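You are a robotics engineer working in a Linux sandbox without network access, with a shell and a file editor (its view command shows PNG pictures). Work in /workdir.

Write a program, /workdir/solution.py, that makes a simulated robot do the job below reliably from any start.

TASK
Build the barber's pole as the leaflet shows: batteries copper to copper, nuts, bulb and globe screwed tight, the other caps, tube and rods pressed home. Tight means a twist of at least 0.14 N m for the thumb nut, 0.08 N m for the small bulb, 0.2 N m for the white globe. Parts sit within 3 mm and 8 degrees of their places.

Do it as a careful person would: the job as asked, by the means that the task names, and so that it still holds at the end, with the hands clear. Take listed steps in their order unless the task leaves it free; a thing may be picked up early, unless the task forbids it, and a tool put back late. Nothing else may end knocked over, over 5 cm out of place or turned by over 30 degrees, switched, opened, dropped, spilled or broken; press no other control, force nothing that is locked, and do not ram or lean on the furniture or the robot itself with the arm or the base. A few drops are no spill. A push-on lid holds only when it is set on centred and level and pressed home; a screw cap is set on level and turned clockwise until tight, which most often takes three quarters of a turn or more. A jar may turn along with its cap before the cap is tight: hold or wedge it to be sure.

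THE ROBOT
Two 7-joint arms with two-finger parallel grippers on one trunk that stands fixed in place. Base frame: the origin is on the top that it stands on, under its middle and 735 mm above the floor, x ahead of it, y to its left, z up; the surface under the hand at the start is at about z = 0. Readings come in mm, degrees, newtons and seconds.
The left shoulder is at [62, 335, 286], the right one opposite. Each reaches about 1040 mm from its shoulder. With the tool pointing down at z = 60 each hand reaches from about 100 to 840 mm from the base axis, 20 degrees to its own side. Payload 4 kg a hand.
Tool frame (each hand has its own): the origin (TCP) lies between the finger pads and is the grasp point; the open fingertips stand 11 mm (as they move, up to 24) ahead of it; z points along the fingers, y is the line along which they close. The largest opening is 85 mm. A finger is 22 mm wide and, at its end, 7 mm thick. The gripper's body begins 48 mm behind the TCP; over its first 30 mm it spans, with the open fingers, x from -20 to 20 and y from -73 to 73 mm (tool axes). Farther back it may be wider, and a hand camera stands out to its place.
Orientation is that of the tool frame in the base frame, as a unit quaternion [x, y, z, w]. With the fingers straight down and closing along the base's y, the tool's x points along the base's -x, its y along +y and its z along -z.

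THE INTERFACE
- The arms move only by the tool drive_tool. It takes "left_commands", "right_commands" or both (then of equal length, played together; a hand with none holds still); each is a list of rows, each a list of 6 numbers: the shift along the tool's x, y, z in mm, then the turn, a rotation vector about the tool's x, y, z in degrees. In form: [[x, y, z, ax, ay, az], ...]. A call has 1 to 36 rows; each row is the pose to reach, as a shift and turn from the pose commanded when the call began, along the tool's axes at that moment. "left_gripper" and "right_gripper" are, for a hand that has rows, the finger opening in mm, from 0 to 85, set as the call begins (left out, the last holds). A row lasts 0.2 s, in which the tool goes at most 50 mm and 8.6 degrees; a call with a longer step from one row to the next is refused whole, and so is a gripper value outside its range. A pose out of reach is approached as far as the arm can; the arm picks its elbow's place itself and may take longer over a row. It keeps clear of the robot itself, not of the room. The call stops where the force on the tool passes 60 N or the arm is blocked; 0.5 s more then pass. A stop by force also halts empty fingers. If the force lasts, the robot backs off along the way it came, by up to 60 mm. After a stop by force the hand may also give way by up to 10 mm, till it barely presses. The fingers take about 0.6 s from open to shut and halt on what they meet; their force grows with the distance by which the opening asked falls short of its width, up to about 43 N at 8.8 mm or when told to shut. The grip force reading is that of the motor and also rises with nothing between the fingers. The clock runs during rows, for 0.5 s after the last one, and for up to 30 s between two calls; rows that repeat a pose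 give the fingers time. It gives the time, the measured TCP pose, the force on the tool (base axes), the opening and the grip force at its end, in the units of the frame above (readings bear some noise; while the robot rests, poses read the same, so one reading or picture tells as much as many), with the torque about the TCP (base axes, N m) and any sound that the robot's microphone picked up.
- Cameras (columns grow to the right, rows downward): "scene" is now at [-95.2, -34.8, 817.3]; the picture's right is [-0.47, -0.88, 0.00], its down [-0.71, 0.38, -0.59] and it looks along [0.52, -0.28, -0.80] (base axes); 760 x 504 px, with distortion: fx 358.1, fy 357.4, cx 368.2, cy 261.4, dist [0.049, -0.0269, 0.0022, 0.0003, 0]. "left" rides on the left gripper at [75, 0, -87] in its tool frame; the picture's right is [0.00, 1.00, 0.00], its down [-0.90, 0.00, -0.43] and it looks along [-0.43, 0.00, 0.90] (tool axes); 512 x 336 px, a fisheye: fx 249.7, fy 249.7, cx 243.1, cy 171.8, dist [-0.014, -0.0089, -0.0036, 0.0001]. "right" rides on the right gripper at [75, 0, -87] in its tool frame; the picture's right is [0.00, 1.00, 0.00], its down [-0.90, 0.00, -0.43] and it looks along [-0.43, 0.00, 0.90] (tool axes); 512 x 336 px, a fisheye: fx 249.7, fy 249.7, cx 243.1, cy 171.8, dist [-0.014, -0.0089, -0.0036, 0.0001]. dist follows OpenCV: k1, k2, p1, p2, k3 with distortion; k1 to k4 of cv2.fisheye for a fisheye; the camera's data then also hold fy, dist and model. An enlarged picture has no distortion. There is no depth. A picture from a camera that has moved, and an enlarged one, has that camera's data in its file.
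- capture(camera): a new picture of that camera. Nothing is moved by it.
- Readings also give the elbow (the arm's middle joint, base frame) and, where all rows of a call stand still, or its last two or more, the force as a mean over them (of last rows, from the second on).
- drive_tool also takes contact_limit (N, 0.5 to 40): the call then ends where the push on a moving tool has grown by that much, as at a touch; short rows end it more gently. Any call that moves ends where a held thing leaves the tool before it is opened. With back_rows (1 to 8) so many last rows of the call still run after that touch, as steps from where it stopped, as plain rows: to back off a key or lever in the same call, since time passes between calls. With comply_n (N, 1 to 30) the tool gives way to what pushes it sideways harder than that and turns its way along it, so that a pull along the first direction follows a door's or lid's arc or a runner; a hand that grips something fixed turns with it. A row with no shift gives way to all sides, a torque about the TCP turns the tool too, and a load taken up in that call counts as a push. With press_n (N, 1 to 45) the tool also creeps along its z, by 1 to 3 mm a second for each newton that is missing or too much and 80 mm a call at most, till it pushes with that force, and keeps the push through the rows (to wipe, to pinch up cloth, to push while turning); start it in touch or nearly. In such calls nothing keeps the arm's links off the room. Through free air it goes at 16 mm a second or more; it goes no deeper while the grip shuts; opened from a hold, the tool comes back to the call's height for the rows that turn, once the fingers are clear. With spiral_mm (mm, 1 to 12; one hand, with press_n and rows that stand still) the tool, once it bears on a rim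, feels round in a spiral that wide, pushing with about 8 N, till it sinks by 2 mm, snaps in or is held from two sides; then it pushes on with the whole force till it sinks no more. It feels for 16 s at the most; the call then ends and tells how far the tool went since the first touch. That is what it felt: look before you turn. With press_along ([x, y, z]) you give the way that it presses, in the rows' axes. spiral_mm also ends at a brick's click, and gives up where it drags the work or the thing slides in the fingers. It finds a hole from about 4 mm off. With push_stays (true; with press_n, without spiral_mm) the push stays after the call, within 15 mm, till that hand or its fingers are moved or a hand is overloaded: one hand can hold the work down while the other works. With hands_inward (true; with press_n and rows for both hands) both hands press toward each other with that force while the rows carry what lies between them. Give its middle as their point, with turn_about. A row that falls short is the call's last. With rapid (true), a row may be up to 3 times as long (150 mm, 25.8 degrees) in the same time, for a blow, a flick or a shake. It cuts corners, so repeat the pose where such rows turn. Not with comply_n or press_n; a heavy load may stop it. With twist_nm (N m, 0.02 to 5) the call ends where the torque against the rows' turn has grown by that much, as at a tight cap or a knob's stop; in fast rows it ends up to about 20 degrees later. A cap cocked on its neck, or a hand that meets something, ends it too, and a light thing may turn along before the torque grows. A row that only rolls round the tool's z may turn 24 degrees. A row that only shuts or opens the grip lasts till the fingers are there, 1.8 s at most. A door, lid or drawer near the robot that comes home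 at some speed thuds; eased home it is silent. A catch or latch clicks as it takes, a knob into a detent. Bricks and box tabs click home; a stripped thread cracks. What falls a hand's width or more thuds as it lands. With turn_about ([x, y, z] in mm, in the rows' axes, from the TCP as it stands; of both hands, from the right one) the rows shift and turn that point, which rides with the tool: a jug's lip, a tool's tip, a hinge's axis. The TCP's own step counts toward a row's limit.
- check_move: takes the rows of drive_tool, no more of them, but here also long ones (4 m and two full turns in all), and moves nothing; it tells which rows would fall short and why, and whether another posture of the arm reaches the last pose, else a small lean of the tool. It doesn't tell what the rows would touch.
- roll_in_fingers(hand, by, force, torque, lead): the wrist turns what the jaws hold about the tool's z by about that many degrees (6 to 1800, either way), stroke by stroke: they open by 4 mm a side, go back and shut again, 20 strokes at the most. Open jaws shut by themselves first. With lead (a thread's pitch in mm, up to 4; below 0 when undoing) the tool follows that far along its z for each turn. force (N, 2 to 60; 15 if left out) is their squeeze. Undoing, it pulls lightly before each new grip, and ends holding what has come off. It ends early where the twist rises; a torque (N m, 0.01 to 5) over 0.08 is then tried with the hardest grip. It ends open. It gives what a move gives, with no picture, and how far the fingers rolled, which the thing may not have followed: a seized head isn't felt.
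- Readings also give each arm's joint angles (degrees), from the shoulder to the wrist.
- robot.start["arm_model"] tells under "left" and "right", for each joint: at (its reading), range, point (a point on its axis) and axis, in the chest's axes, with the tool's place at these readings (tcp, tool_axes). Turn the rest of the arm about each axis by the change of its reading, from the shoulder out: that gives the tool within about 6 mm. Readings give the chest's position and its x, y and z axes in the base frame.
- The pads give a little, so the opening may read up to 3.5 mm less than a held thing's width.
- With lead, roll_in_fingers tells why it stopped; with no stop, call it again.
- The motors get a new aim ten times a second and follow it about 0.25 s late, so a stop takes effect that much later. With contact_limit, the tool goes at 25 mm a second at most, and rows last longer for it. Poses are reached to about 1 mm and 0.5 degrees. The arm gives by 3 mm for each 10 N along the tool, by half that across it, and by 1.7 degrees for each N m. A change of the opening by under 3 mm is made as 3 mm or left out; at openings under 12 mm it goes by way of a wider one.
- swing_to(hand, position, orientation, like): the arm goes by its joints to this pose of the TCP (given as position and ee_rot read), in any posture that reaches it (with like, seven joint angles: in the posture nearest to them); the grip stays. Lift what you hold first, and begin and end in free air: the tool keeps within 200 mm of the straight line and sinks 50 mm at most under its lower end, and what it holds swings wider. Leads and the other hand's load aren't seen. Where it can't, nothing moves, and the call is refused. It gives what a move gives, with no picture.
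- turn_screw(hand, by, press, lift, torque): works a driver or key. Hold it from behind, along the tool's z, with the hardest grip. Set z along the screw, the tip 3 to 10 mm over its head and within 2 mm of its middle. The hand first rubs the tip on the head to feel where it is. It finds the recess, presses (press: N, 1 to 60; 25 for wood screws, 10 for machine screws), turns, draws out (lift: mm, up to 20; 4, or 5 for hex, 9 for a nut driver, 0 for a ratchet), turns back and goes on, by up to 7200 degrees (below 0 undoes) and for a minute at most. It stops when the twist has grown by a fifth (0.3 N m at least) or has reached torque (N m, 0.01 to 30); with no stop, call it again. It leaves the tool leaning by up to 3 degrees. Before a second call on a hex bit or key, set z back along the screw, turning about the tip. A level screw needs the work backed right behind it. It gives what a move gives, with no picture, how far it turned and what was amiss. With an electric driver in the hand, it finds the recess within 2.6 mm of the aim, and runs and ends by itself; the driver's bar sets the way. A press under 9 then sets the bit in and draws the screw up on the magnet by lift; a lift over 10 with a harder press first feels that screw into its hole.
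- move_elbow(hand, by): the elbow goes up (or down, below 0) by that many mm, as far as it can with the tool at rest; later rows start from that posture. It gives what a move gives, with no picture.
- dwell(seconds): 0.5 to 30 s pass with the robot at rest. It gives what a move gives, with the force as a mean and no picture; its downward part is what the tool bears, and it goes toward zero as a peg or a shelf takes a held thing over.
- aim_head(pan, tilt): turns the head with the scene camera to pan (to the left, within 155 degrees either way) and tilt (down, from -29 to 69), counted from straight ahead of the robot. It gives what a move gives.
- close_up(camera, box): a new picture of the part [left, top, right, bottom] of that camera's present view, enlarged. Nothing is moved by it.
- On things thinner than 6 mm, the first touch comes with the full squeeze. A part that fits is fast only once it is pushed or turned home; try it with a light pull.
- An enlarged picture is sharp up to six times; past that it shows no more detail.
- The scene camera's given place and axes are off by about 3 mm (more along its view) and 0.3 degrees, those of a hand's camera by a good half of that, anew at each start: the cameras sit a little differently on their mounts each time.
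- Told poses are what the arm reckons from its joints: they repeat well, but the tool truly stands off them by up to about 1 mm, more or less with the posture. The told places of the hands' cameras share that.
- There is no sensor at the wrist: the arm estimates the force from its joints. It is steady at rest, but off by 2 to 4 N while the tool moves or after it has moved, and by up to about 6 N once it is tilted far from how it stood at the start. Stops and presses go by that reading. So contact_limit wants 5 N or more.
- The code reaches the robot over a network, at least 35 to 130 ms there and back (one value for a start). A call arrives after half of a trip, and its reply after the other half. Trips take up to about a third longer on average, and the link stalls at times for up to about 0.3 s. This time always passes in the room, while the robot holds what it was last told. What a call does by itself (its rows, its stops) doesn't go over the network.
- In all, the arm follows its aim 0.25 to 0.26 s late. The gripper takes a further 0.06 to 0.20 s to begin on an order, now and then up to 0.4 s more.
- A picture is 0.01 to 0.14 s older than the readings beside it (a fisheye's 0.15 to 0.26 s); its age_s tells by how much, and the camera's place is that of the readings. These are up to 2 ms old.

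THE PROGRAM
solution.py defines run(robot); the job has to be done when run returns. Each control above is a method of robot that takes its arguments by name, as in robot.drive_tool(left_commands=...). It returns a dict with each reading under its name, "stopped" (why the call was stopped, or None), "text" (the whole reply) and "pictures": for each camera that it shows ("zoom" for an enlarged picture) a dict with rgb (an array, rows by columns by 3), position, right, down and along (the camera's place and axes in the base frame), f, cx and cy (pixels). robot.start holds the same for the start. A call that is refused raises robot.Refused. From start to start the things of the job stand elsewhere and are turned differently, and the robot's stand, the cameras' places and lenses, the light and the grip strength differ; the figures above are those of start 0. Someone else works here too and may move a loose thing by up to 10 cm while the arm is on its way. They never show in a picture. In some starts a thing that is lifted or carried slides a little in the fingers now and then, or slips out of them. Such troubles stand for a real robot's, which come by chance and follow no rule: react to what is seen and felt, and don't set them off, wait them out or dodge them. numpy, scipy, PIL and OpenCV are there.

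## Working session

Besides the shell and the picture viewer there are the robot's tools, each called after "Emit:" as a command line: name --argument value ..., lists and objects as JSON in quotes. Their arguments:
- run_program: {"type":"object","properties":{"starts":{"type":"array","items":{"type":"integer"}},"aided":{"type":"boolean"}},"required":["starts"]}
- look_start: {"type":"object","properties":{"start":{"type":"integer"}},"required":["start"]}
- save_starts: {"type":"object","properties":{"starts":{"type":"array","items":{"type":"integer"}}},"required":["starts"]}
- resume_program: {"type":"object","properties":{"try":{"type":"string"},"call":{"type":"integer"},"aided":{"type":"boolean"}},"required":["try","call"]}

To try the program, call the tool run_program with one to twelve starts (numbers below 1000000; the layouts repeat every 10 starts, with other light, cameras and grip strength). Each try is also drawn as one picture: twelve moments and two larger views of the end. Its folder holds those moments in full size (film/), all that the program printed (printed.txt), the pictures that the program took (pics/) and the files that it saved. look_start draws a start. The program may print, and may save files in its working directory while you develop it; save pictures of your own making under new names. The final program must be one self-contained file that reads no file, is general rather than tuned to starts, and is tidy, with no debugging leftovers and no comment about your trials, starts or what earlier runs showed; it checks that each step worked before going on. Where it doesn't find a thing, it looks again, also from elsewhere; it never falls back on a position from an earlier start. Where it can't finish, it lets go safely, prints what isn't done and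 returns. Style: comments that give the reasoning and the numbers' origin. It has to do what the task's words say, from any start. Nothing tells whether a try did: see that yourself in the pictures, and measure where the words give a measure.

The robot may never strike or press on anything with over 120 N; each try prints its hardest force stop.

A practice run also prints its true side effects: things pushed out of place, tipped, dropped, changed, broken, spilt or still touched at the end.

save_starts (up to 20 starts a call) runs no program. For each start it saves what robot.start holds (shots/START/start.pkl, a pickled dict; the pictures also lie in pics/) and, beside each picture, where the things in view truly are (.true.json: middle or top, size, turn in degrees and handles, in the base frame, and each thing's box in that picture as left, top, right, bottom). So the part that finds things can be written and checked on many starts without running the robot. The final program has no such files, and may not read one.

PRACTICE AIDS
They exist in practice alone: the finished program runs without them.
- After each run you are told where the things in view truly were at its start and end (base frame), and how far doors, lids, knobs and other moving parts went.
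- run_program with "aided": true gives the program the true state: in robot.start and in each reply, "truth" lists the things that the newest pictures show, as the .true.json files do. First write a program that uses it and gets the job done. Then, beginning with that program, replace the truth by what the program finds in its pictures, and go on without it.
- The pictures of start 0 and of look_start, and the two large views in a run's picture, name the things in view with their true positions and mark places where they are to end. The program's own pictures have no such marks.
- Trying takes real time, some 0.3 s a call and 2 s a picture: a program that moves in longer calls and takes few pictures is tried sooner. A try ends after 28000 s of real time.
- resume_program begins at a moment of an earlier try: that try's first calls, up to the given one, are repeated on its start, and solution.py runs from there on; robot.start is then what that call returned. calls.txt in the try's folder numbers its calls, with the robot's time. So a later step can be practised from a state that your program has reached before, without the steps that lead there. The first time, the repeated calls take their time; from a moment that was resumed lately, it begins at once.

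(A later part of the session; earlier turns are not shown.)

```bash
cd /workdir; cat src/a_base.py src/b_arm.py; cat x/bulb.py
```

```text
"""Builds the barber's pole from its kit with the right arm.

Lengths are mm, angles degrees, forces N.  A pose is a 4 x 4 matrix in the base frame.
Every part has its own frame: the origin under its middle, z up as it stands on the table.
"""
import contextlib
import copy
import itertools
import math

import cv2
import numpy as np
from scipy.optimize import least_squares
from scipy.spatial.transform import Rotation


class Trouble(Exception):
    """A step did not work out."""


# ----------------------------------------------------------------------------- poses

def shift(x=0.0, y=0.0, z=0.0):
    T = np.eye(4)
    T[:3, 3] = x, y, z
    return T


def turn(x=0.0, y=0.0, z=0.0):
    """A pose that only turns, by this rotation vector."""
    T = np.eye(4)
    T[:3, :3] = Rotation.from_rotvec([x, y, z], degrees=True).as_matrix()
    return T


def upright(x, y, z=0.0, yaw=0.0):
    return shift(x, y, z) @ turn(z=yaw)


def carry(T, points):
    return np.asarray(points, float) @ T[:3, :3].T + T[:3, 3]


def rotvec(T):
    return Rotation.from_matrix(T[:3, :3]).as_rotvec(degrees=True)


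def yaw_of(T):
    return math.degrees(math.atan2(T[1, 0], T[0, 0]))


def wrap(angle, period=360.0):
    return (angle + period / 2) % period - period / 2


def apart(A, B):
    """Distance between two poses, seen from above."""
    return float(np.linalg.norm(A[:2, 3] - B[:2, 3]))


inv = np.linalg.inv
DOWN = turn(y=180)      # fingers straight down, the hand camera looking along the base's x


# ----------------------------------------------------------------------------- the arm

SHOULDER = np.array([62.0, -335.0, 286.0])
WRIST_BACK = 310.0      # TCP to the wrist's bend, from arm_model
ARM_SPAN = 735.0        # upper arm and forearm, from arm_model
CAMERA_PITCH = 25.5     # the hand camera looks inward by asin(0.43)
CAMERA = shift(75, 0, -87) @ turn(y=-CAMERA_PITCH) @ turn(z=90)     # its axes: right, down, along


def bearing(T):
    """Direction from the shoulder to the wrist of a tool pose."""
    wrist = carry(T, [0, 0, -WRIST_BACK]) - SHOULDER
    return math.degrees(math.atan2(wrist[1], wrist[0]))


def tilt_and_yaw(T):
    """Splits a tool pose into a level rotation vector that leans it, and its yaw."""
    axis = np.cross([0, 0, -1.0], T[:3, 2])
    sine = np.linalg.norm(axis)
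    tilt = axis / max(sine, 1e-9) * math.degrees(math.atan2(sine, -T[2, 2]))
    return tilt, yaw_of(turn(*-tilt) @ T @ DOWN)


def level(T):
    """The tool's pose without its lean."""
    return upright(*T[:3, 3], tilt_and_yaw(T)[1]) @ DOWN


def wrist_roll(T):
    """About what the last joint reads at this pose: with the elbow up it is the yaw counted
    from the arm's bearing, less 170 degrees."""
    return wrap(tilt_and_yaw(T)[1] - bearing(T) - 170)


def forearm(T):
    """The forearm's direction with the elbow up.  It is 314 mm long, the upper arm 421 mm, and it
    dips under the line to the wrist by the angle of their triangle."""
    to_wrist = carry(T, [0, 0, -WRIST_BACK]) - SHOULDER
    span = np.linalg.norm(to_wrist)
    slope = math.asin(to_wrist[2] / span) - math.acos((span ** 2 + 314 ** 2 - 421 ** 2) / (2 * span * 314))
    return np.r_[to_wrist[:2] / np.linalg.norm(to_wrist[:2]) * math.cos(slope), math.sin(slope)]


def elbow_ahead(T):
    """How far the raised elbow stands out from the shoulder toward the wrist, seen from above."""
    return float(np.linalg.norm((carry(T, [0, 0, -WRIST_BACK]) - SHOULDER)[:2]) - 314 * np.linalg.norm(forearm(T)[:2]))


def reachable(T, spare=1.0):
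    """Whether the arm takes this pose with its elbow up, off the wall behind the shoulder, and its
    joints off their ends.  Poses to work at keep the whole spare; poses on the way may use it up."""
    span = np.linalg.norm(carry(T, [0, 0, -WRIST_BACK]) - SHOULDER)
    return (230 + 15 * spare < span < ARM_SPAN - 4 - 10 * spare and abs(wrist_roll(T)) <= 160 - 15 * spare
            and elbow_ahead(T) > 70 * spare - 115
            and math.degrees(math.acos(forearm(T) @ T[:3, 2])) < 115 - 5 * spare)      # the wrist bends 117 at most


def limber(T, spare):
    """As reachable, for poses that lean far over: there the wrist must not be near straight, nor
    bent upward, and the last joint's angle is reckoned in full."""
    if not reachable(T, spare):
        return False
    along = forearm(T)
    x, y, z = along @ T[:3, :3]
    return T[2, 2] < -0.95 or (z < 0.93 - 0.03 * spare and (T[:3, 2] - z * along)[2] < 0.2 - 0.1 * spare
                               and abs(wrap(math.degrees(math.atan2(y, x)) + 10)) < 155 - 15 * spare)


def tip_reach(opening):
    """How far the fingertips stand ahead of the TCP: they swing on links of 57 mm."""
    return math.sqrt(57.15 ** 2 - (opening / 2 - 4.9) ** 2) - 32.0


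def line(start, goal, step):
    """Poses from start to goal, gentle at both ends.  The yaw goes the way round that the
    last joint allows."""
    tilt0, yaw0 = tilt_and_yaw(start)
    tilt1, yaw1 = tilt_and_yaw(goal)
    about = wrist_roll(goal) - wrist_roll(start) + bearing(goal) - bearing(start)
    swing = about + wrap(yaw1 - yaw0 - about)
    way = goal[:3, 3] - start[:3, 3]
    rows = max(np.linalg.norm(way) / step, math.hypot(swing, np.linalg.norm(tilt1 - tilt0)) / 8)
    speeds = np.ones(1 if rows < 0.3 else math.ceil(rows + 1))
    speeds[[0, -1]] = 0.5
    return [shift(*(start[:3, 3] + s * way)) @ turn(*(tilt0 + s * (tilt1 - tilt0)))
            @ turn(z=yaw0 + s * swing) @ DOWN for s in np.cumsum(speeds) / speeds.sum()]


def rows_from(start, poses):
    return [np.r_[T[:3, 3], rotvec(T)].tolist() for T in inv(start) @ np.array(poses)]


def camera_at(point, yaw, lean=0.0):
    """The tool pose that puts the hand camera at this point."""
    tool = turn(z=yaw) @ DOWN @ turn(y=lean)
    return shift(*(point - (tool @ CAMERA)[:3, 3])) @ tool


class Arm:
    """The right arm, moved by poses in the base frame."""

    def __init__(self, robot):
        self.robot = robot
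        self.now = robot.start
        self.aim = self.pose            # the pose last commanded, from which rows count
        self.snaps = self.pops = 0      # how often a push fit has been heard going in, and coming out

    def call(self, name, **arguments):
        try:
            self.now = getattr(self.robot, name)(**arguments)
        except self.robot.Refused as refusal:
            raise Trouble(f"the robot refused a move: {refusal}")
        self.aim = self.pose
        heard = str(self.now.get("heard"))
        self.snaps += heard.count("snap")
        self.pops += heard.count("pop")
        if 'pop' in heard or 'crack' in heard or 'thud' in heard: log('   HEARD', heard, '#%d' % self.robot.n)
        return self.now["stopped"]

    def pose_of(self, hand):
        T = shift(*self.now[hand + "_position"])
        T[:3, :3] = Rotation.from_quat(self.now[hand + "_ee_rot"]).as_matrix()
        return T

    @property
    def pose(self):
        return self.pose_of("right")

    @property
    def opening(self):
        return self.now["right_grip_width"]

    @property
    def force(self):
        return np.array(self.now["right_contact_force"])

    def play(self, poses, grip=None, **options):
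        """One call through these poses.  Returns why it was stopped, or None."""
        if grip is not None:
            options["right_gripper"] = float(np.clip(grip, 0, 85))
        stopped = self.call("drive_tool", right_commands=rows_from(self.aim, poses), **options)
        if not stopped and "press_n" not in options and "comply_n" not in options:
            # The arm ends 0.3 mm off its aim at random, and the aim that rows add up to drifts
            # as much: the middle of the two is the best guess.
            off = inv(poses[-1]) @ self.pose
            if np.linalg.norm(off[:3, 3]) < 3:
                self.aim = poses[-1] @ shift(*off[:3, 3] / 2) @ turn(*rotvec(off) / 2)
        return stopped

    def go(self, *goals, step=45.0, grip=None, settle=False, **options):
        """Straight lines through the goals.  Returns why it was stopped, or None.  A picture needs
        the arm settled: it is 0.25 s old, and the arm then still stood up to 1.6 mm off."""
        poses, at = [], self.aim
        for goal in goals:
            poses += line(at, goal, step)
            at = goal
        poses += [at] * 3 * settle
        while poses:
            count = 1 + len(list(itertools.takewhile(self.in_one_call, poses[1:36])))
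            stopped = self.play(poses[:count], grip=grip, **options)
            if stopped:
                return stopped
            poses, grip = poses[count:], None
            if poses:       # the arm has stopped a little off the line: rejoin it
                self.lift_elbow()
                poses = line(self.aim, poses[0], step) + poses[1:]
        return None

    def in_one_call(self, T):
        """A row turns by less than half a turn.  And close to the shoulder the elbow swings out by
        nearly as much as the bearing changes: from 45 degrees on, it can meet the wall."""
        return (np.linalg.norm(rotvec(inv(self.aim) @ T)) < 165
                and (elbow_ahead(T) > 60 or abs(bearing(T) - bearing(self.aim)) < 18))

    def roll(self, angle, grip=None, pitch=0.0, **options):
        """Turns about the tool's axis, clockwise as seen from above, following a thread of this pitch.
        The last joint does 14 degrees a row; if asked for more, the whole arm swings round."""
        angles = np.linspace(0, angle, math.ceil(abs(angle) / 13) + 1)[1:].tolist()
        if grip is not None:
            angles, options["right_gripper"] = [0] * 3 + angles, grip       # time for the fingers
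        return self.call("drive_tool", right_commands=[[0, 0, pitch * a / 360, 0, 0, a] for a in angles + [angle] * 2], **options)

    def nudge(self, angle, **options):
        """A small turn about the tool's axis.  Returns the twist then read, which scatters by 0.06 N m."""
        self.call("drive_tool", right_commands=[[0, 0, 0, 0, 0, angle]], **options)
        return self.now["right_ft_torque"][2]

    def pushing(self, force):
        """The options for a push straight down.  The arm gives outward by 0.05 mm for each newton,
        an eighth of what it gives upward, so the push is aimed that much toward the shoulder."""
        inward = (SHOULDER - self.aim[:3, 3])[:2]
        way = np.r_[0.12 * inward / np.linalg.norm(inward), -1]
        return {"press_n": force, "press_along": (way @ self.aim[:3, :3]).tolist()}

    def lift_elbow(self):
        """Brings the elbow back over the line from the shoulder to the wrist, if it has drifted."""
        wrist, elbow = carry(self.pose, [0, 0, -WRIST_BACK]) - SHOULDER, self.now["right_elbow"] - SHOULDER
        if abs(np.cross(wrist, elbow)[2]) > 60 * np.linalg.norm(wrist[:2]):
            jl(self, 'before')
            if self.call("move_elbow", hand="right", by=300):
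                print("The elbow met something.")
            jl(self, 'lifted')

    def swing(self, goal):
        """Goes by the joints to this pose, into the elbow-up posture that all planning assumes."""
        like = [bearing(goal), 15, 0, 72, 0, 70, wrist_roll(goal)]
        return self.call("swing_to", hand="right", position=goal[:3, 3].tolist(), like=like,
                         orientation=Rotation.from_matrix(goal[:3, :3]).as_quat().tolist())

    def fingers(self, opening):
        self.play([self.aim], grip=opening)
        return self.opening



class LeftArm:
    """The left arm only steadies the pole.  Its hand lies level, one finger over the other, and its
    station is the wrist's bearing and reach from the shoulder, its height, and the fingers' heading."""

    SHOULDER = SHOULDER * [1, -1, 0]
    PARKED = np.array([55.0, 350, 250, 55])

    def __init__(self, arm):
        self.arm, self.station = arm, self.PARKED

    def pose_at(self, station):
        azimuth, reach, z, heading = station
        wrist = self.SHOULDER + carry(turn(z=azimuth), [reach, 0, z])
        return upright(*wrist, heading) @ shift(x=WRIST_BACK) @ turn(y=90) @ turn(z=90)

    def station_at(self, point, heading, short):
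        """The station that has the TCP this far short of the point."""
        x, y, z = point - carry(turn(z=heading), [WRIST_BACK + short, 0, 0]) - self.SHOULDER
        return np.array([math.degrees(math.atan2(y, x)), math.hypot(x, y), z, heading])

    def play(self, poses, **options):
        return self.arm.call("drive_tool", left_commands=rows_from(self.arm.pose_of("left"), poses), **options)

    def set_out(self):
        """Goes straight across to its own side, with the last joint turned away from its end,
        and there takes up the level posture."""
        start, parked = self.arm.pose_of("left"), self.pose_at(self.PARKED)
        way = np.array([330, 720, 380]) - start[:3, 3]
        self.play([shift(*(s * way)) @ start @ turn(z=-70 * s) for s in np.linspace(0, 1, 25)[1:]])
        self.arm.call("swing_to", hand="left", position=parked[:3, 3].tolist(), like=[-55, 50, 0, 127, 0, -88, -90],
                      orientation=Rotation.from_matrix(parked[:3, :3]).as_quat().tolist())

    def go(self, goal, step=40.0, **options):
        """Sweeps round the shoulder to a station.  Returns why it was stopped, or None."""
        way = goal - self.station
        length = np.linalg.norm(way[1:3]) + math.radians(abs(way[0]) * 400 + abs(way[3]) * WRIST_BACK)
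        shares = np.linspace(0, 1, math.ceil(length / step) + 2)[1:]
        for part in np.array_split(shares, math.ceil(len(shares) / 34)):
            poses = [self.pose_at(self.station + s * way) for s in part]
            stopped = self.play(poses + poses[-1:], **options)
            if stopped:
                break
        self.station = self.station_at(self.arm.pose_of("left")[:3, 3], self.station[3] + part[-1] * way[3], 0)
        return stopped

    def fingers(self, opening):
        self.arm.call("drive_tool", left_commands=[[0] * 6], left_gripper=opening)
        return self.arm.now["left_grip_width"]
STATE='{"step": 16, "call": 440, "mount": [[-0.00289, -0.90203, -0.43167, 73.90709], [1.0, -0.00261, -0.00124, -0.06282], [-1e-05, -0.43167, 0.90203, -85.72378], [0.0, 0.0, 0.0, 1.0]], "off": [0.01044672038761219, 0.05102225619364291, 0.05720623872937768], "snaps": 9, "pops": 0, "aim": [[0.98344, 0.18122, -0.00199, 432.4], [0.18122, -0.98344, -0.00018, -248.6], [-0.00199, -0.00018, -1.0, 288.2], [0.0, 0.0, 0.0, 1.0]], "things": [{"kind": 15, "part": 15, "pose": [[-0.58566, -0.81056, 0.0, 218.0545], [0.81056, -0.58566, 0.0, 137.85945], [0.0, 0.0, 1.0, 5.5], [0.0, 0.0, 0.0, 1.0]], "homes": [[[-0.58566, -0.81056, 0.0, 218.0545], [0.81056, -0.58566, 0.0, 137.85945], [0.0, 0.0, 1.0, 5.5], [0.0, 0.0, 0.0, 1.0]]], "f": [false, false, false, false, false]}, {"kind": 13, "part": 13, "pose": [[1.0, 0.0, 0.0, 258.8556], [0.0, 1.0, 0.0, 3.85375], [0.0, 0.0, 1.0, 0.0], [0.0, 0.0, 0.0, 1.0]], "homes": [[[1.0, 0.0, 0.0, 258.8556], [0.0, 1.0, 0.0, 3.85375], [0.0, 0.0, 1.0, 0.0], [0.0, 0.0, 0.0, 1.0]]], "f": [false, false, false, false, false]}, {"kind": 10, "part": 10, "pose": [[0.63788, -0.77013, -0.0, 436.27052], [0.77013, 0.63788, -0.0, -247.58852], [0.0, -0.0, 1.0, 199.0],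 [0.0, 0.0, 0.0, 1.0]], "homes": [[[0.73216, -0.68114, 0.0, 336.93932], [0.68114, 0.73216, 0.0, -97.32636], [0.0, 0.0, 1.0, 0.0], [0.0, 0.0, 0.0, 1.0]], [[0.64147, -0.76714, -0.0, 436.09482], [0.76714, 0.64147, -0.0, -247.9136], [0.0, -0.0, 1.0, 200.0], [0.0, 0.0, 0.0, 1.0]]], "f": [true, true, false, false, false]}, {"kind": 12, "part": 12, "pose": [[1.0, 0.0, 0.0, 389.93101], [0.0, 1.0, 0.0, 0.48021], [0.0, 0.0, 1.0, 3.0], [0.0, 0.0, 0.0, 1.0]], "homes": [[[1.0, 0.0, 0.0, 389.93101], [0.0, 1.0, 0.0, 0.48021], [0.0, 0.0, 1.0, 3.0], [0.0, 0.0, 0.0, 1.0]]], "f": [false, false, false, false, false]}, {"kind": 7, "part": 7, "pose": [[0.99997, -0.00744, -0.0, 434.62882], [0.00744, 0.99997, -0.0, -248.24167], [-0.0, -0.0, 1.0, 55.0], [0.0, 0.0, 0.0, 1.0]], "homes": [[[1.0, 0.0, 0.0, 294.77541], [0.0, 1.0, 0.0, -306.96359], [0.0, 0.0, 1.0, 0.0], [0.0, 0.0, 0.0, 1.0]], [[1.0, -0.00282, -0.0, 434.27474], [0.00282, 1.0, -0.0, -248.57838], [-0.0, -0.0, 1.0, 55.0], [0.0, 0.0, 0.0, 1.0]]], "f": [true, true, false, false, false]}, {"kind": 4, "part": 4, "pose": [[0.86972, 0.49355, -0.0, 484.75151], [-0.49355, 0.86972, 0.0, -288.41824], [-0.0, -0.0, 1.0, 46.0], [0.0, 0.0, 0.0, 1.0]], "homes": [[[1.0, 0.0, 0.0, 678.87882], [0.0, 1.0, 0.0, -270.26765], [0.0, 0.0, 1.0, 0.0], [0.0, 0.0, 0.0, 1.0]], [[0.8663, 0.49952, 0.0, 484.54517], [-0.49952, 0.8663, 0.0, -289.13193], [-0.0, -0.0, 1.0, 52.05], [0.0, 0.0, 0.0, 1.0]]], "f": [true, true, false, false, false]}, {"kind": 11, "part": 11, "pose": [[0.94186, 0.33601, -0.0, 436.27052], [-0.33601, 0.94186, -0.0, -247.58852], [0.0, 0.0, 1.0, 211.0], [0.0, 0.0, 0.0, 1.0]], "homes": [[[1.0, 0.0, 0.0, 483.91606], [0.0, 1.0, 0.0, -85.92941], [0.0, 0.0, 1.0, 0.0], [0.0, 0.0, 0.0, 1.0]], [[0.94186, 0.33601, -0.0, 436.27052], [-0.33601, 0.94186, -0.0, -247.58852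], [0.0, 0.0, 1.0, 224.0], [0.0, 0.0, 0.0, 1.0]]], "f": [true, true, false, false, false]}, {"kind": 3, "part": 3, "pose": [[-0.77069, -0.63721, 0.0, 436.23006], [0.63721, -0.77069, -0.0, -247.45558], [0.0, -0.0, 1.0, 13.3], [0.0, 0.0, 0.0, 1.0]], "homes": [[[-0.49277, -0.87016, 0.0, 571.25872], [0.87016, -0.49277, 0.0, -430.75531], [0.0, 0.0, 1.0, 0.0], [0.0, 0.0, 0.0, 1.0]], [[-0.76535, -0.64361, 0.0, 435.5436], [0.64361, -0.76535, -0.0, -247.93838], [0.0, -0.0, 1.0, 13.3], [0.0, 0.0, 0.0, 1.0]]], "f": [true, true, false, false, false]}, {"kind": 2, "part": 2, "pose": [[-0.7708, -0.63707, -0.0, 436.1831], [0.63707, -0.7708, -0.0, -247.45195], [-0.0, -0.0, 1.0, 12.0], [0.0, 0.0, 0.0, 1.0]], "homes": [[[-0.72458, -0.68919, 0.0, 608.68634], [0.68919, -0.72458, 0.0, -223.85473], [0.0, 0.0, 1.0, 0.0], [0.0, 0.0, 0.0, 1.0]], [[-0.76542, -0.64353, -0.0, 435.69301], [0.64353, -0.76542, 0.0, -247.96094], [-0.0, -0.0, 1.0, 12.0], [0.0, 0.0, 0.0, 1.0]]], "f": [true, true, false, false, false]}, {"kind": 4, "part": 4, "pose": [[0.93712, -0.349, -0.0, 386.10803], [0.349, 0.93712, -0.0, -206.92205], [0.0, -0.0, 1.0, 46.0], [0.0, 0.0, 0.0, 1.0]], "homes": [[[1.0, 0.0, 0.0, 693.38148], [0.0, 1.0, 0.0, -325.99572], [0.0, 0.0, 1.0, 0.0], [0.0, 0.0, 0.0, 1.0]], [[0.94036, -0.34019, -0.0, 386.66888], [0.34019, 0.94036, 0.0, -206.60468], [0.0, -0.0, 1.0, 52.05], [0.0, 0.0, 0.0, 1.0]]], "f": [true, true, false, false, false]}, {"kind": 14, "part": 14, "pose": [[1.0, 0.0, 0.0, 342.06459], [0.0, 1.0, 0.0, 57.9843], [0.0, 0.0, 1.0, 0.0], [0.0, 0.0, 0.0, 1.0]], "homes": [[[1.0, 0.0, 0.0, 342.06459], [0.0, 1.0, 0.0, 57.9843], [0.0, 0.0, 1.0, 0.0], [0.0, 0.0, 0.0, 1.0]]], "f": [false, false, false, false, false]}, {"kind": 0, "part": 0, "pose": [[-0.7708, -0.63707, -0.0, 436.1831], [0.63707, -0.7708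, 0.0, -247.45195], [-0.0, 0.0, 1.0, -0.0], [0.0, 0.0, 0.0, 1.0]], "homes": [[[-0.76612, -0.6427, 0.0, 436.89516], [0.6427, -0.76612, 0.0, -249.34004], [0.0, 0.0, 1.0, 0.0], [0.0, 0.0, 0.0, 1.0]]], "f": [false, true, false, false, false]}, {"kind": 5, "part": 5, "pose": [[0.64833, 0.76136, -0.0, 395.41329], [-0.76136, 0.64833, -0.0, -296.80677], [-0.0, 0.0, 1.0, 46.0], [0.0, 0.0, 0.0, 1.0]], "homes": [[[1.0, 0.0, 0.0, 325.54838], [0.0, 1.0, 0.0, 94.47114], [0.0, 0.0, 1.0, 0.0], [0.0, 0.0, 0.0, 1.0]], [[0.64398, 0.76504, -0.0, 395.05123], [-0.76504, 0.64398, -0.0, -296.78882], [-0.0, 0.0, 1.0, 47.0], [0.0, 0.0, 0.0, 1.0]]], "f": [true, true, false, false, false]}, {"kind": 6, "part": 6, "pose": [[0.93712, -0.349, -0.0, 435.78507], [0.349, 0.93712, -0.0, -247.64954], [-0.0, -0.0, 1.0, 51.0], [0.0, 0.0, 0.0, 1.0]], "homes": [[[1.0, 0.0, 0.0, 764.88622], [0.0, 1.0, 0.0, -457.02323], [0.0, 0.0, 1.0, 0.0], [0.0, 0.0, 0.0, 1.0]], [[0.93883, -0.34438, -0.0, 435.60748], [0.34438, 0.93883, -0.0, -248.10196], [-0.0, -0.0, 1.0, 52.0], [0.0, 0.0, 0.0, 1.0]]], "f": [true, true, false, false, false]}, {"kind": 8, "part": 8, "pose": [[0.99997, -0.00726, 0.0, 436.23006], [0.00726, 0.99997, -0.0, -247.45558], [0.0, 0.0, 1.0, 46.0], [0.0, 0.0, 0.0, 1.0]], "homes": [[[1.0, 0.0, 0.0, 157.92323], [0.0, 1.0, 0.0, -253.82554], [0.0, 0.0, 1.0, 0.0], [0.0, 0.0, 0.0, 1.0]], [[1.0, -0.00184, 0.0, 436.03538], [0.00184, 1.0, -0.0, -247.81598], [0.0, 0.0, 1.0, 47.0], [0.0, 0.0, 0.0, 1.0]]], "f": [true, true, false, false, false]}, {"kind": 1, "part": 1, "pose": [[0.7708, 0.63707, 0.0, 462.94014], [-0.63707, 0.7708, -0.0, -215.07818], [0.0, 0.0, 1.0, 12.0], [0.0, 0.0, 0.0, 1.0]], "homes": [[[-0.68023, -0.733, 0.0, 689.70354], [0.733, -0.68023, 0.0, -566.70054], [0.0, 0.0, 1.0, 6.0], [0.0, 0.0, 0.0, 1.0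]], [[0.76483, 0.64423, 0.0, 462.89404], [-0.64423, 0.76483, -0.0, -216.29807], [0.0, 0.0, 1.0, 12.0], [0.0, 0.0, 0.0, 1.0]]], "f": [true, true, false, false, false]}, {"kind": 9, "part": 9, "pose": [[0.86237, -0.50627, -0.0, 482.37133], [0.50627, 0.86237, -0.0, -243.41315], [0.0, 0.0, 1.0, 46.0], [0.0, 0.0, 0.0, 1.0]], "homes": [[[1.0, 0.0, 0.0, 146.45457], [0.0, 1.0, 0.0, -15.85725], [0.0, 0.0, 1.0, 6.0], [0.0, 0.0, 0.0, 1.0]], [[0.86513, -0.50155, 0.0, 481.78114], [0.50155, 0.86513, -0.0, -243.66435], [0.0, 0.0, 1.0, 47.0], [0.0, 0.0, 0.0, 1.0]]], "f": [true, true, false, false, false]}, {"kind": 9, "part": 9, "pose": [[0.93719, -0.34883, 0.0, 432.12307], [0.34883, 0.93719, -0.0, -201.17241], [0.0, 0.0, 1.0, 46.0], [0.0, 0.0, 0.0, 1.0]], "homes": [[[1.0, 0.0, 0.0, 119.29841], [0.0, 1.0, 0.0, 13.9067], [0.0, 0.0, 1.0, 6.0], [0.0, 0.0, 0.0, 1.0]], [[0.93823, -0.34601, 0.0, 432.15105], [0.34601, 0.93823, -0.0, -202.35324], [0.0, 0.0, 1.0, 47.0], [0.0, 0.0, 0.0, 1.0]]], "f": [true, true, false, false, false]}, {"kind": 9, "part": 9, "pose": [[0.64833, 0.76136, 0.0, 440.13767], [-0.76136, 0.64833, 0.0, -293.39064], [0.0, 0.0, 1.0, 46.0], [0.0, 0.0, 0.0, 1.0]], "homes": [[[1.0, 0.0, 0.0, 174.7486], [0.0, 1.0, 0.0, -44.1799], [0.0, 0.0, 1.0, 6.0], [0.0, 0.0, 0.0, 1.0]], [[0.64483, 0.76432, 0.0, 440.58593], [-0.76432, 0.64483, 0.0, -293.31319], [0.0, 0.0, 1.0, 47.0], [0.0, 0.0, 0.0, 1.0]]], "f": [true, true, false, false, false]}, {"kind": 9, "part": 9, "pose": [[0.00726, 0.99997, -0.0, 390.20191], [-0.99997, 0.00726, 0.0, -251.59035], [-0.0, 0.0, 1.0, 46.0], [0.0, 0.0, 0.0, 1.0]], "homes": [[[1.0, 0.0, 0.0, 202.80396], [0.0, 1.0, 0.0, -71.41182], [0.0, 0.0, 1.0, 6.0], [0.0, 0.0, 0.0, 1.0]], [[0.00251, 1.0, 0.0, 390.78981], [-1.0, 0.00251, 0.0, -251.88415], [-0.0, 0.0, 1.0, 47.0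], [0.0, 0.0, 0.0, 1.0]]], "f": [true, true, false, false, false]}, {"kind": 1, "part": 1, "pose": [[-0.7708, -0.63707, -0.0, 409.42606], [0.63707, -0.7708, 0.0, -279.82572], [-0.0, 0.0, 1.0, 12.0], [0.0, 0.0, 0.0, 1.0]], "homes": [[[-0.66858, -0.74364, 0.0, 651.33875], [0.74364, -0.66858, 0.0, -602.25261], [0.0, 0.0, 1.0, 6.0], [0.0, 0.0, 0.0, 1.0]], [[-0.76465, -0.64445, -0.0, 408.84496], [0.64445, -0.76465, 0.0, -279.89616], [-0.0, 0.0, 1.0, 12.0], [0.0, 0.0, 0.0, 1.0]]], "f": [true, true, false, false, false]}]}'
def Z(b,tag):
    r=b.arm.robot.close_up(camera='right',box=[228,215,258,245]); n=b.arm.now
    log('  ',tag,'#%d'%b.arm.robot.n,'z %.1f F %.0f w %.1f g %.0f'%(b.arm.pose[2,3],b.arm.force[2],b.arm.opening,n['right_gripper_force']),'L %.1f %.1f T%.2f'%(*n['left_contact_force'][:2],n['left_ft_torque'][2]),len(r.get('truth',[])),' '.join('%s(z%s y%s)'%(t['name'].split()[-1],t['foot_top_z'][0],t['yaw']) for t in r.get('truth',[]) if any(k in t['name'] for k in ('holder','bulb','crown','globe'))),n.get('heard',''))
def still(arm,n=1):
    out=[]
    for _ in range(n):
        arm.call('drive_tool',right_commands=[[0]*6]*2); out.append(arm.now['right_ft_torque'][2])
    return out
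def run(robot):
    b,k=load_state(robot,STATE); seat=SEATS[16]; arm=b.arm
    thing=next(t for t in b.things if t.kind is BULB); rep.name='bulb'; hold=HOLDS[BULB]
    goal=b.fetch(thing,seat)
    with b.steadied():
        goal=b.set_on(thing,seat,goal); b.let_go(thing); thing.pose=goal; thing.seated=True; Z(b,'let go'); log('still',still(arm,4))
        pitch,turns,twist=seat.thread
        b.around(thing,seat.rests); quick=turns*360-18
        for _ in range(5):
            arm.roll(wrist_roll(arm.pose)-quick/10,grip=hold.width+9); b.centre(thing)
            arm.roll(quick/5,grip=hold.width-2.8,pitch=pitch); Z(b,'stroke %.0f'%(quick/5))
        for force,way in ((0,1),(25,1),(25,1),(25,1),(0,-1),(10,-1),(25,1)):
            arm.fingers(hold.width+9); b.around(thing,2.5)
            arm.roll(wrist_roll(arm.pose)-36*way)
            idle=[arm.nudge(9*way) for _ in range(8)]; arm.roll(-72*way); b.centre(thing); arm.fingers(hold.width-10); Z(b,'gripped %d idle %.2f %s'%(force,np.mean(idle),np.round(idle,2)))
            if force: b.press(force,rows=3)
            felt=[arm.nudge(9*way,**(arm.pushing(force) if force else {})) for _ in range(8)]; Z(b,'felt %.2f %s'%(np.mean(felt)-np.mean(idle),np.round(felt,2)))
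            a=still(arm,1) if not force else []; b.ease(); c=still(arm,2); arm.fingers(hold.width+9); log('    loaded',a,c,'released',arm.now['right_ft_torque'][2],still(arm,2))
    b.inspect(thing); thing.built=True
    seat=SEATS[17]; thing=next(t for t in b.things if t.kind is GLOBE); rep.name='globe'; hold=HOLDS[GLOBE]
    goal=b.fetch(thing,seat)
    with b.steadied():
        goal=b.set_on(thing,seat,goal); b.let_go(thing); thing.pose=goal; thing.seated=True; Z(b,'let go')
        pitch,turns,twist=seat.thread
        b.around(thing,seat.rests); quick=turns*360-18
        for _ in range(3):
            arm.roll(wrist_roll(arm.pose)-quick/6,grip=hold.width+9); b.centre(thing)
            arm.roll(quick/3,grip=hold.width-4.5,pitch=pitch); Z(b,'stroke %.0f'%(quick/3))
        arm.fingers(hold.width+9); b.around(thing,0); arm.roll(wrist_roll(arm.pose)-70); a=6; seated=0
        for k in range(22):
            b.centre(thing); arm.fingers(hold.width-10); g=arm.now['right_ft_torque'][2]
            for _ in range(a//2): t=arm.nudge(2)
            c=still(arm,2); Z(b,'turned %d'%a); arm.fingers(hold.width+9); r=arm.now['right_ft_torque'][2]; d=still(arm,1)
            log('    gripped %.2f nudged %.2f'%(g,t),c,'released',r,d,'HELD %.2f %.2f'%(t-r,c[-1]-d[-1]),arm.now.get('heard',''))
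            seated+=t-r>0.1
            if seated>=2: a+=2
            if a>18 or arm.pops>json.loads(STATE)['pops']: break
```

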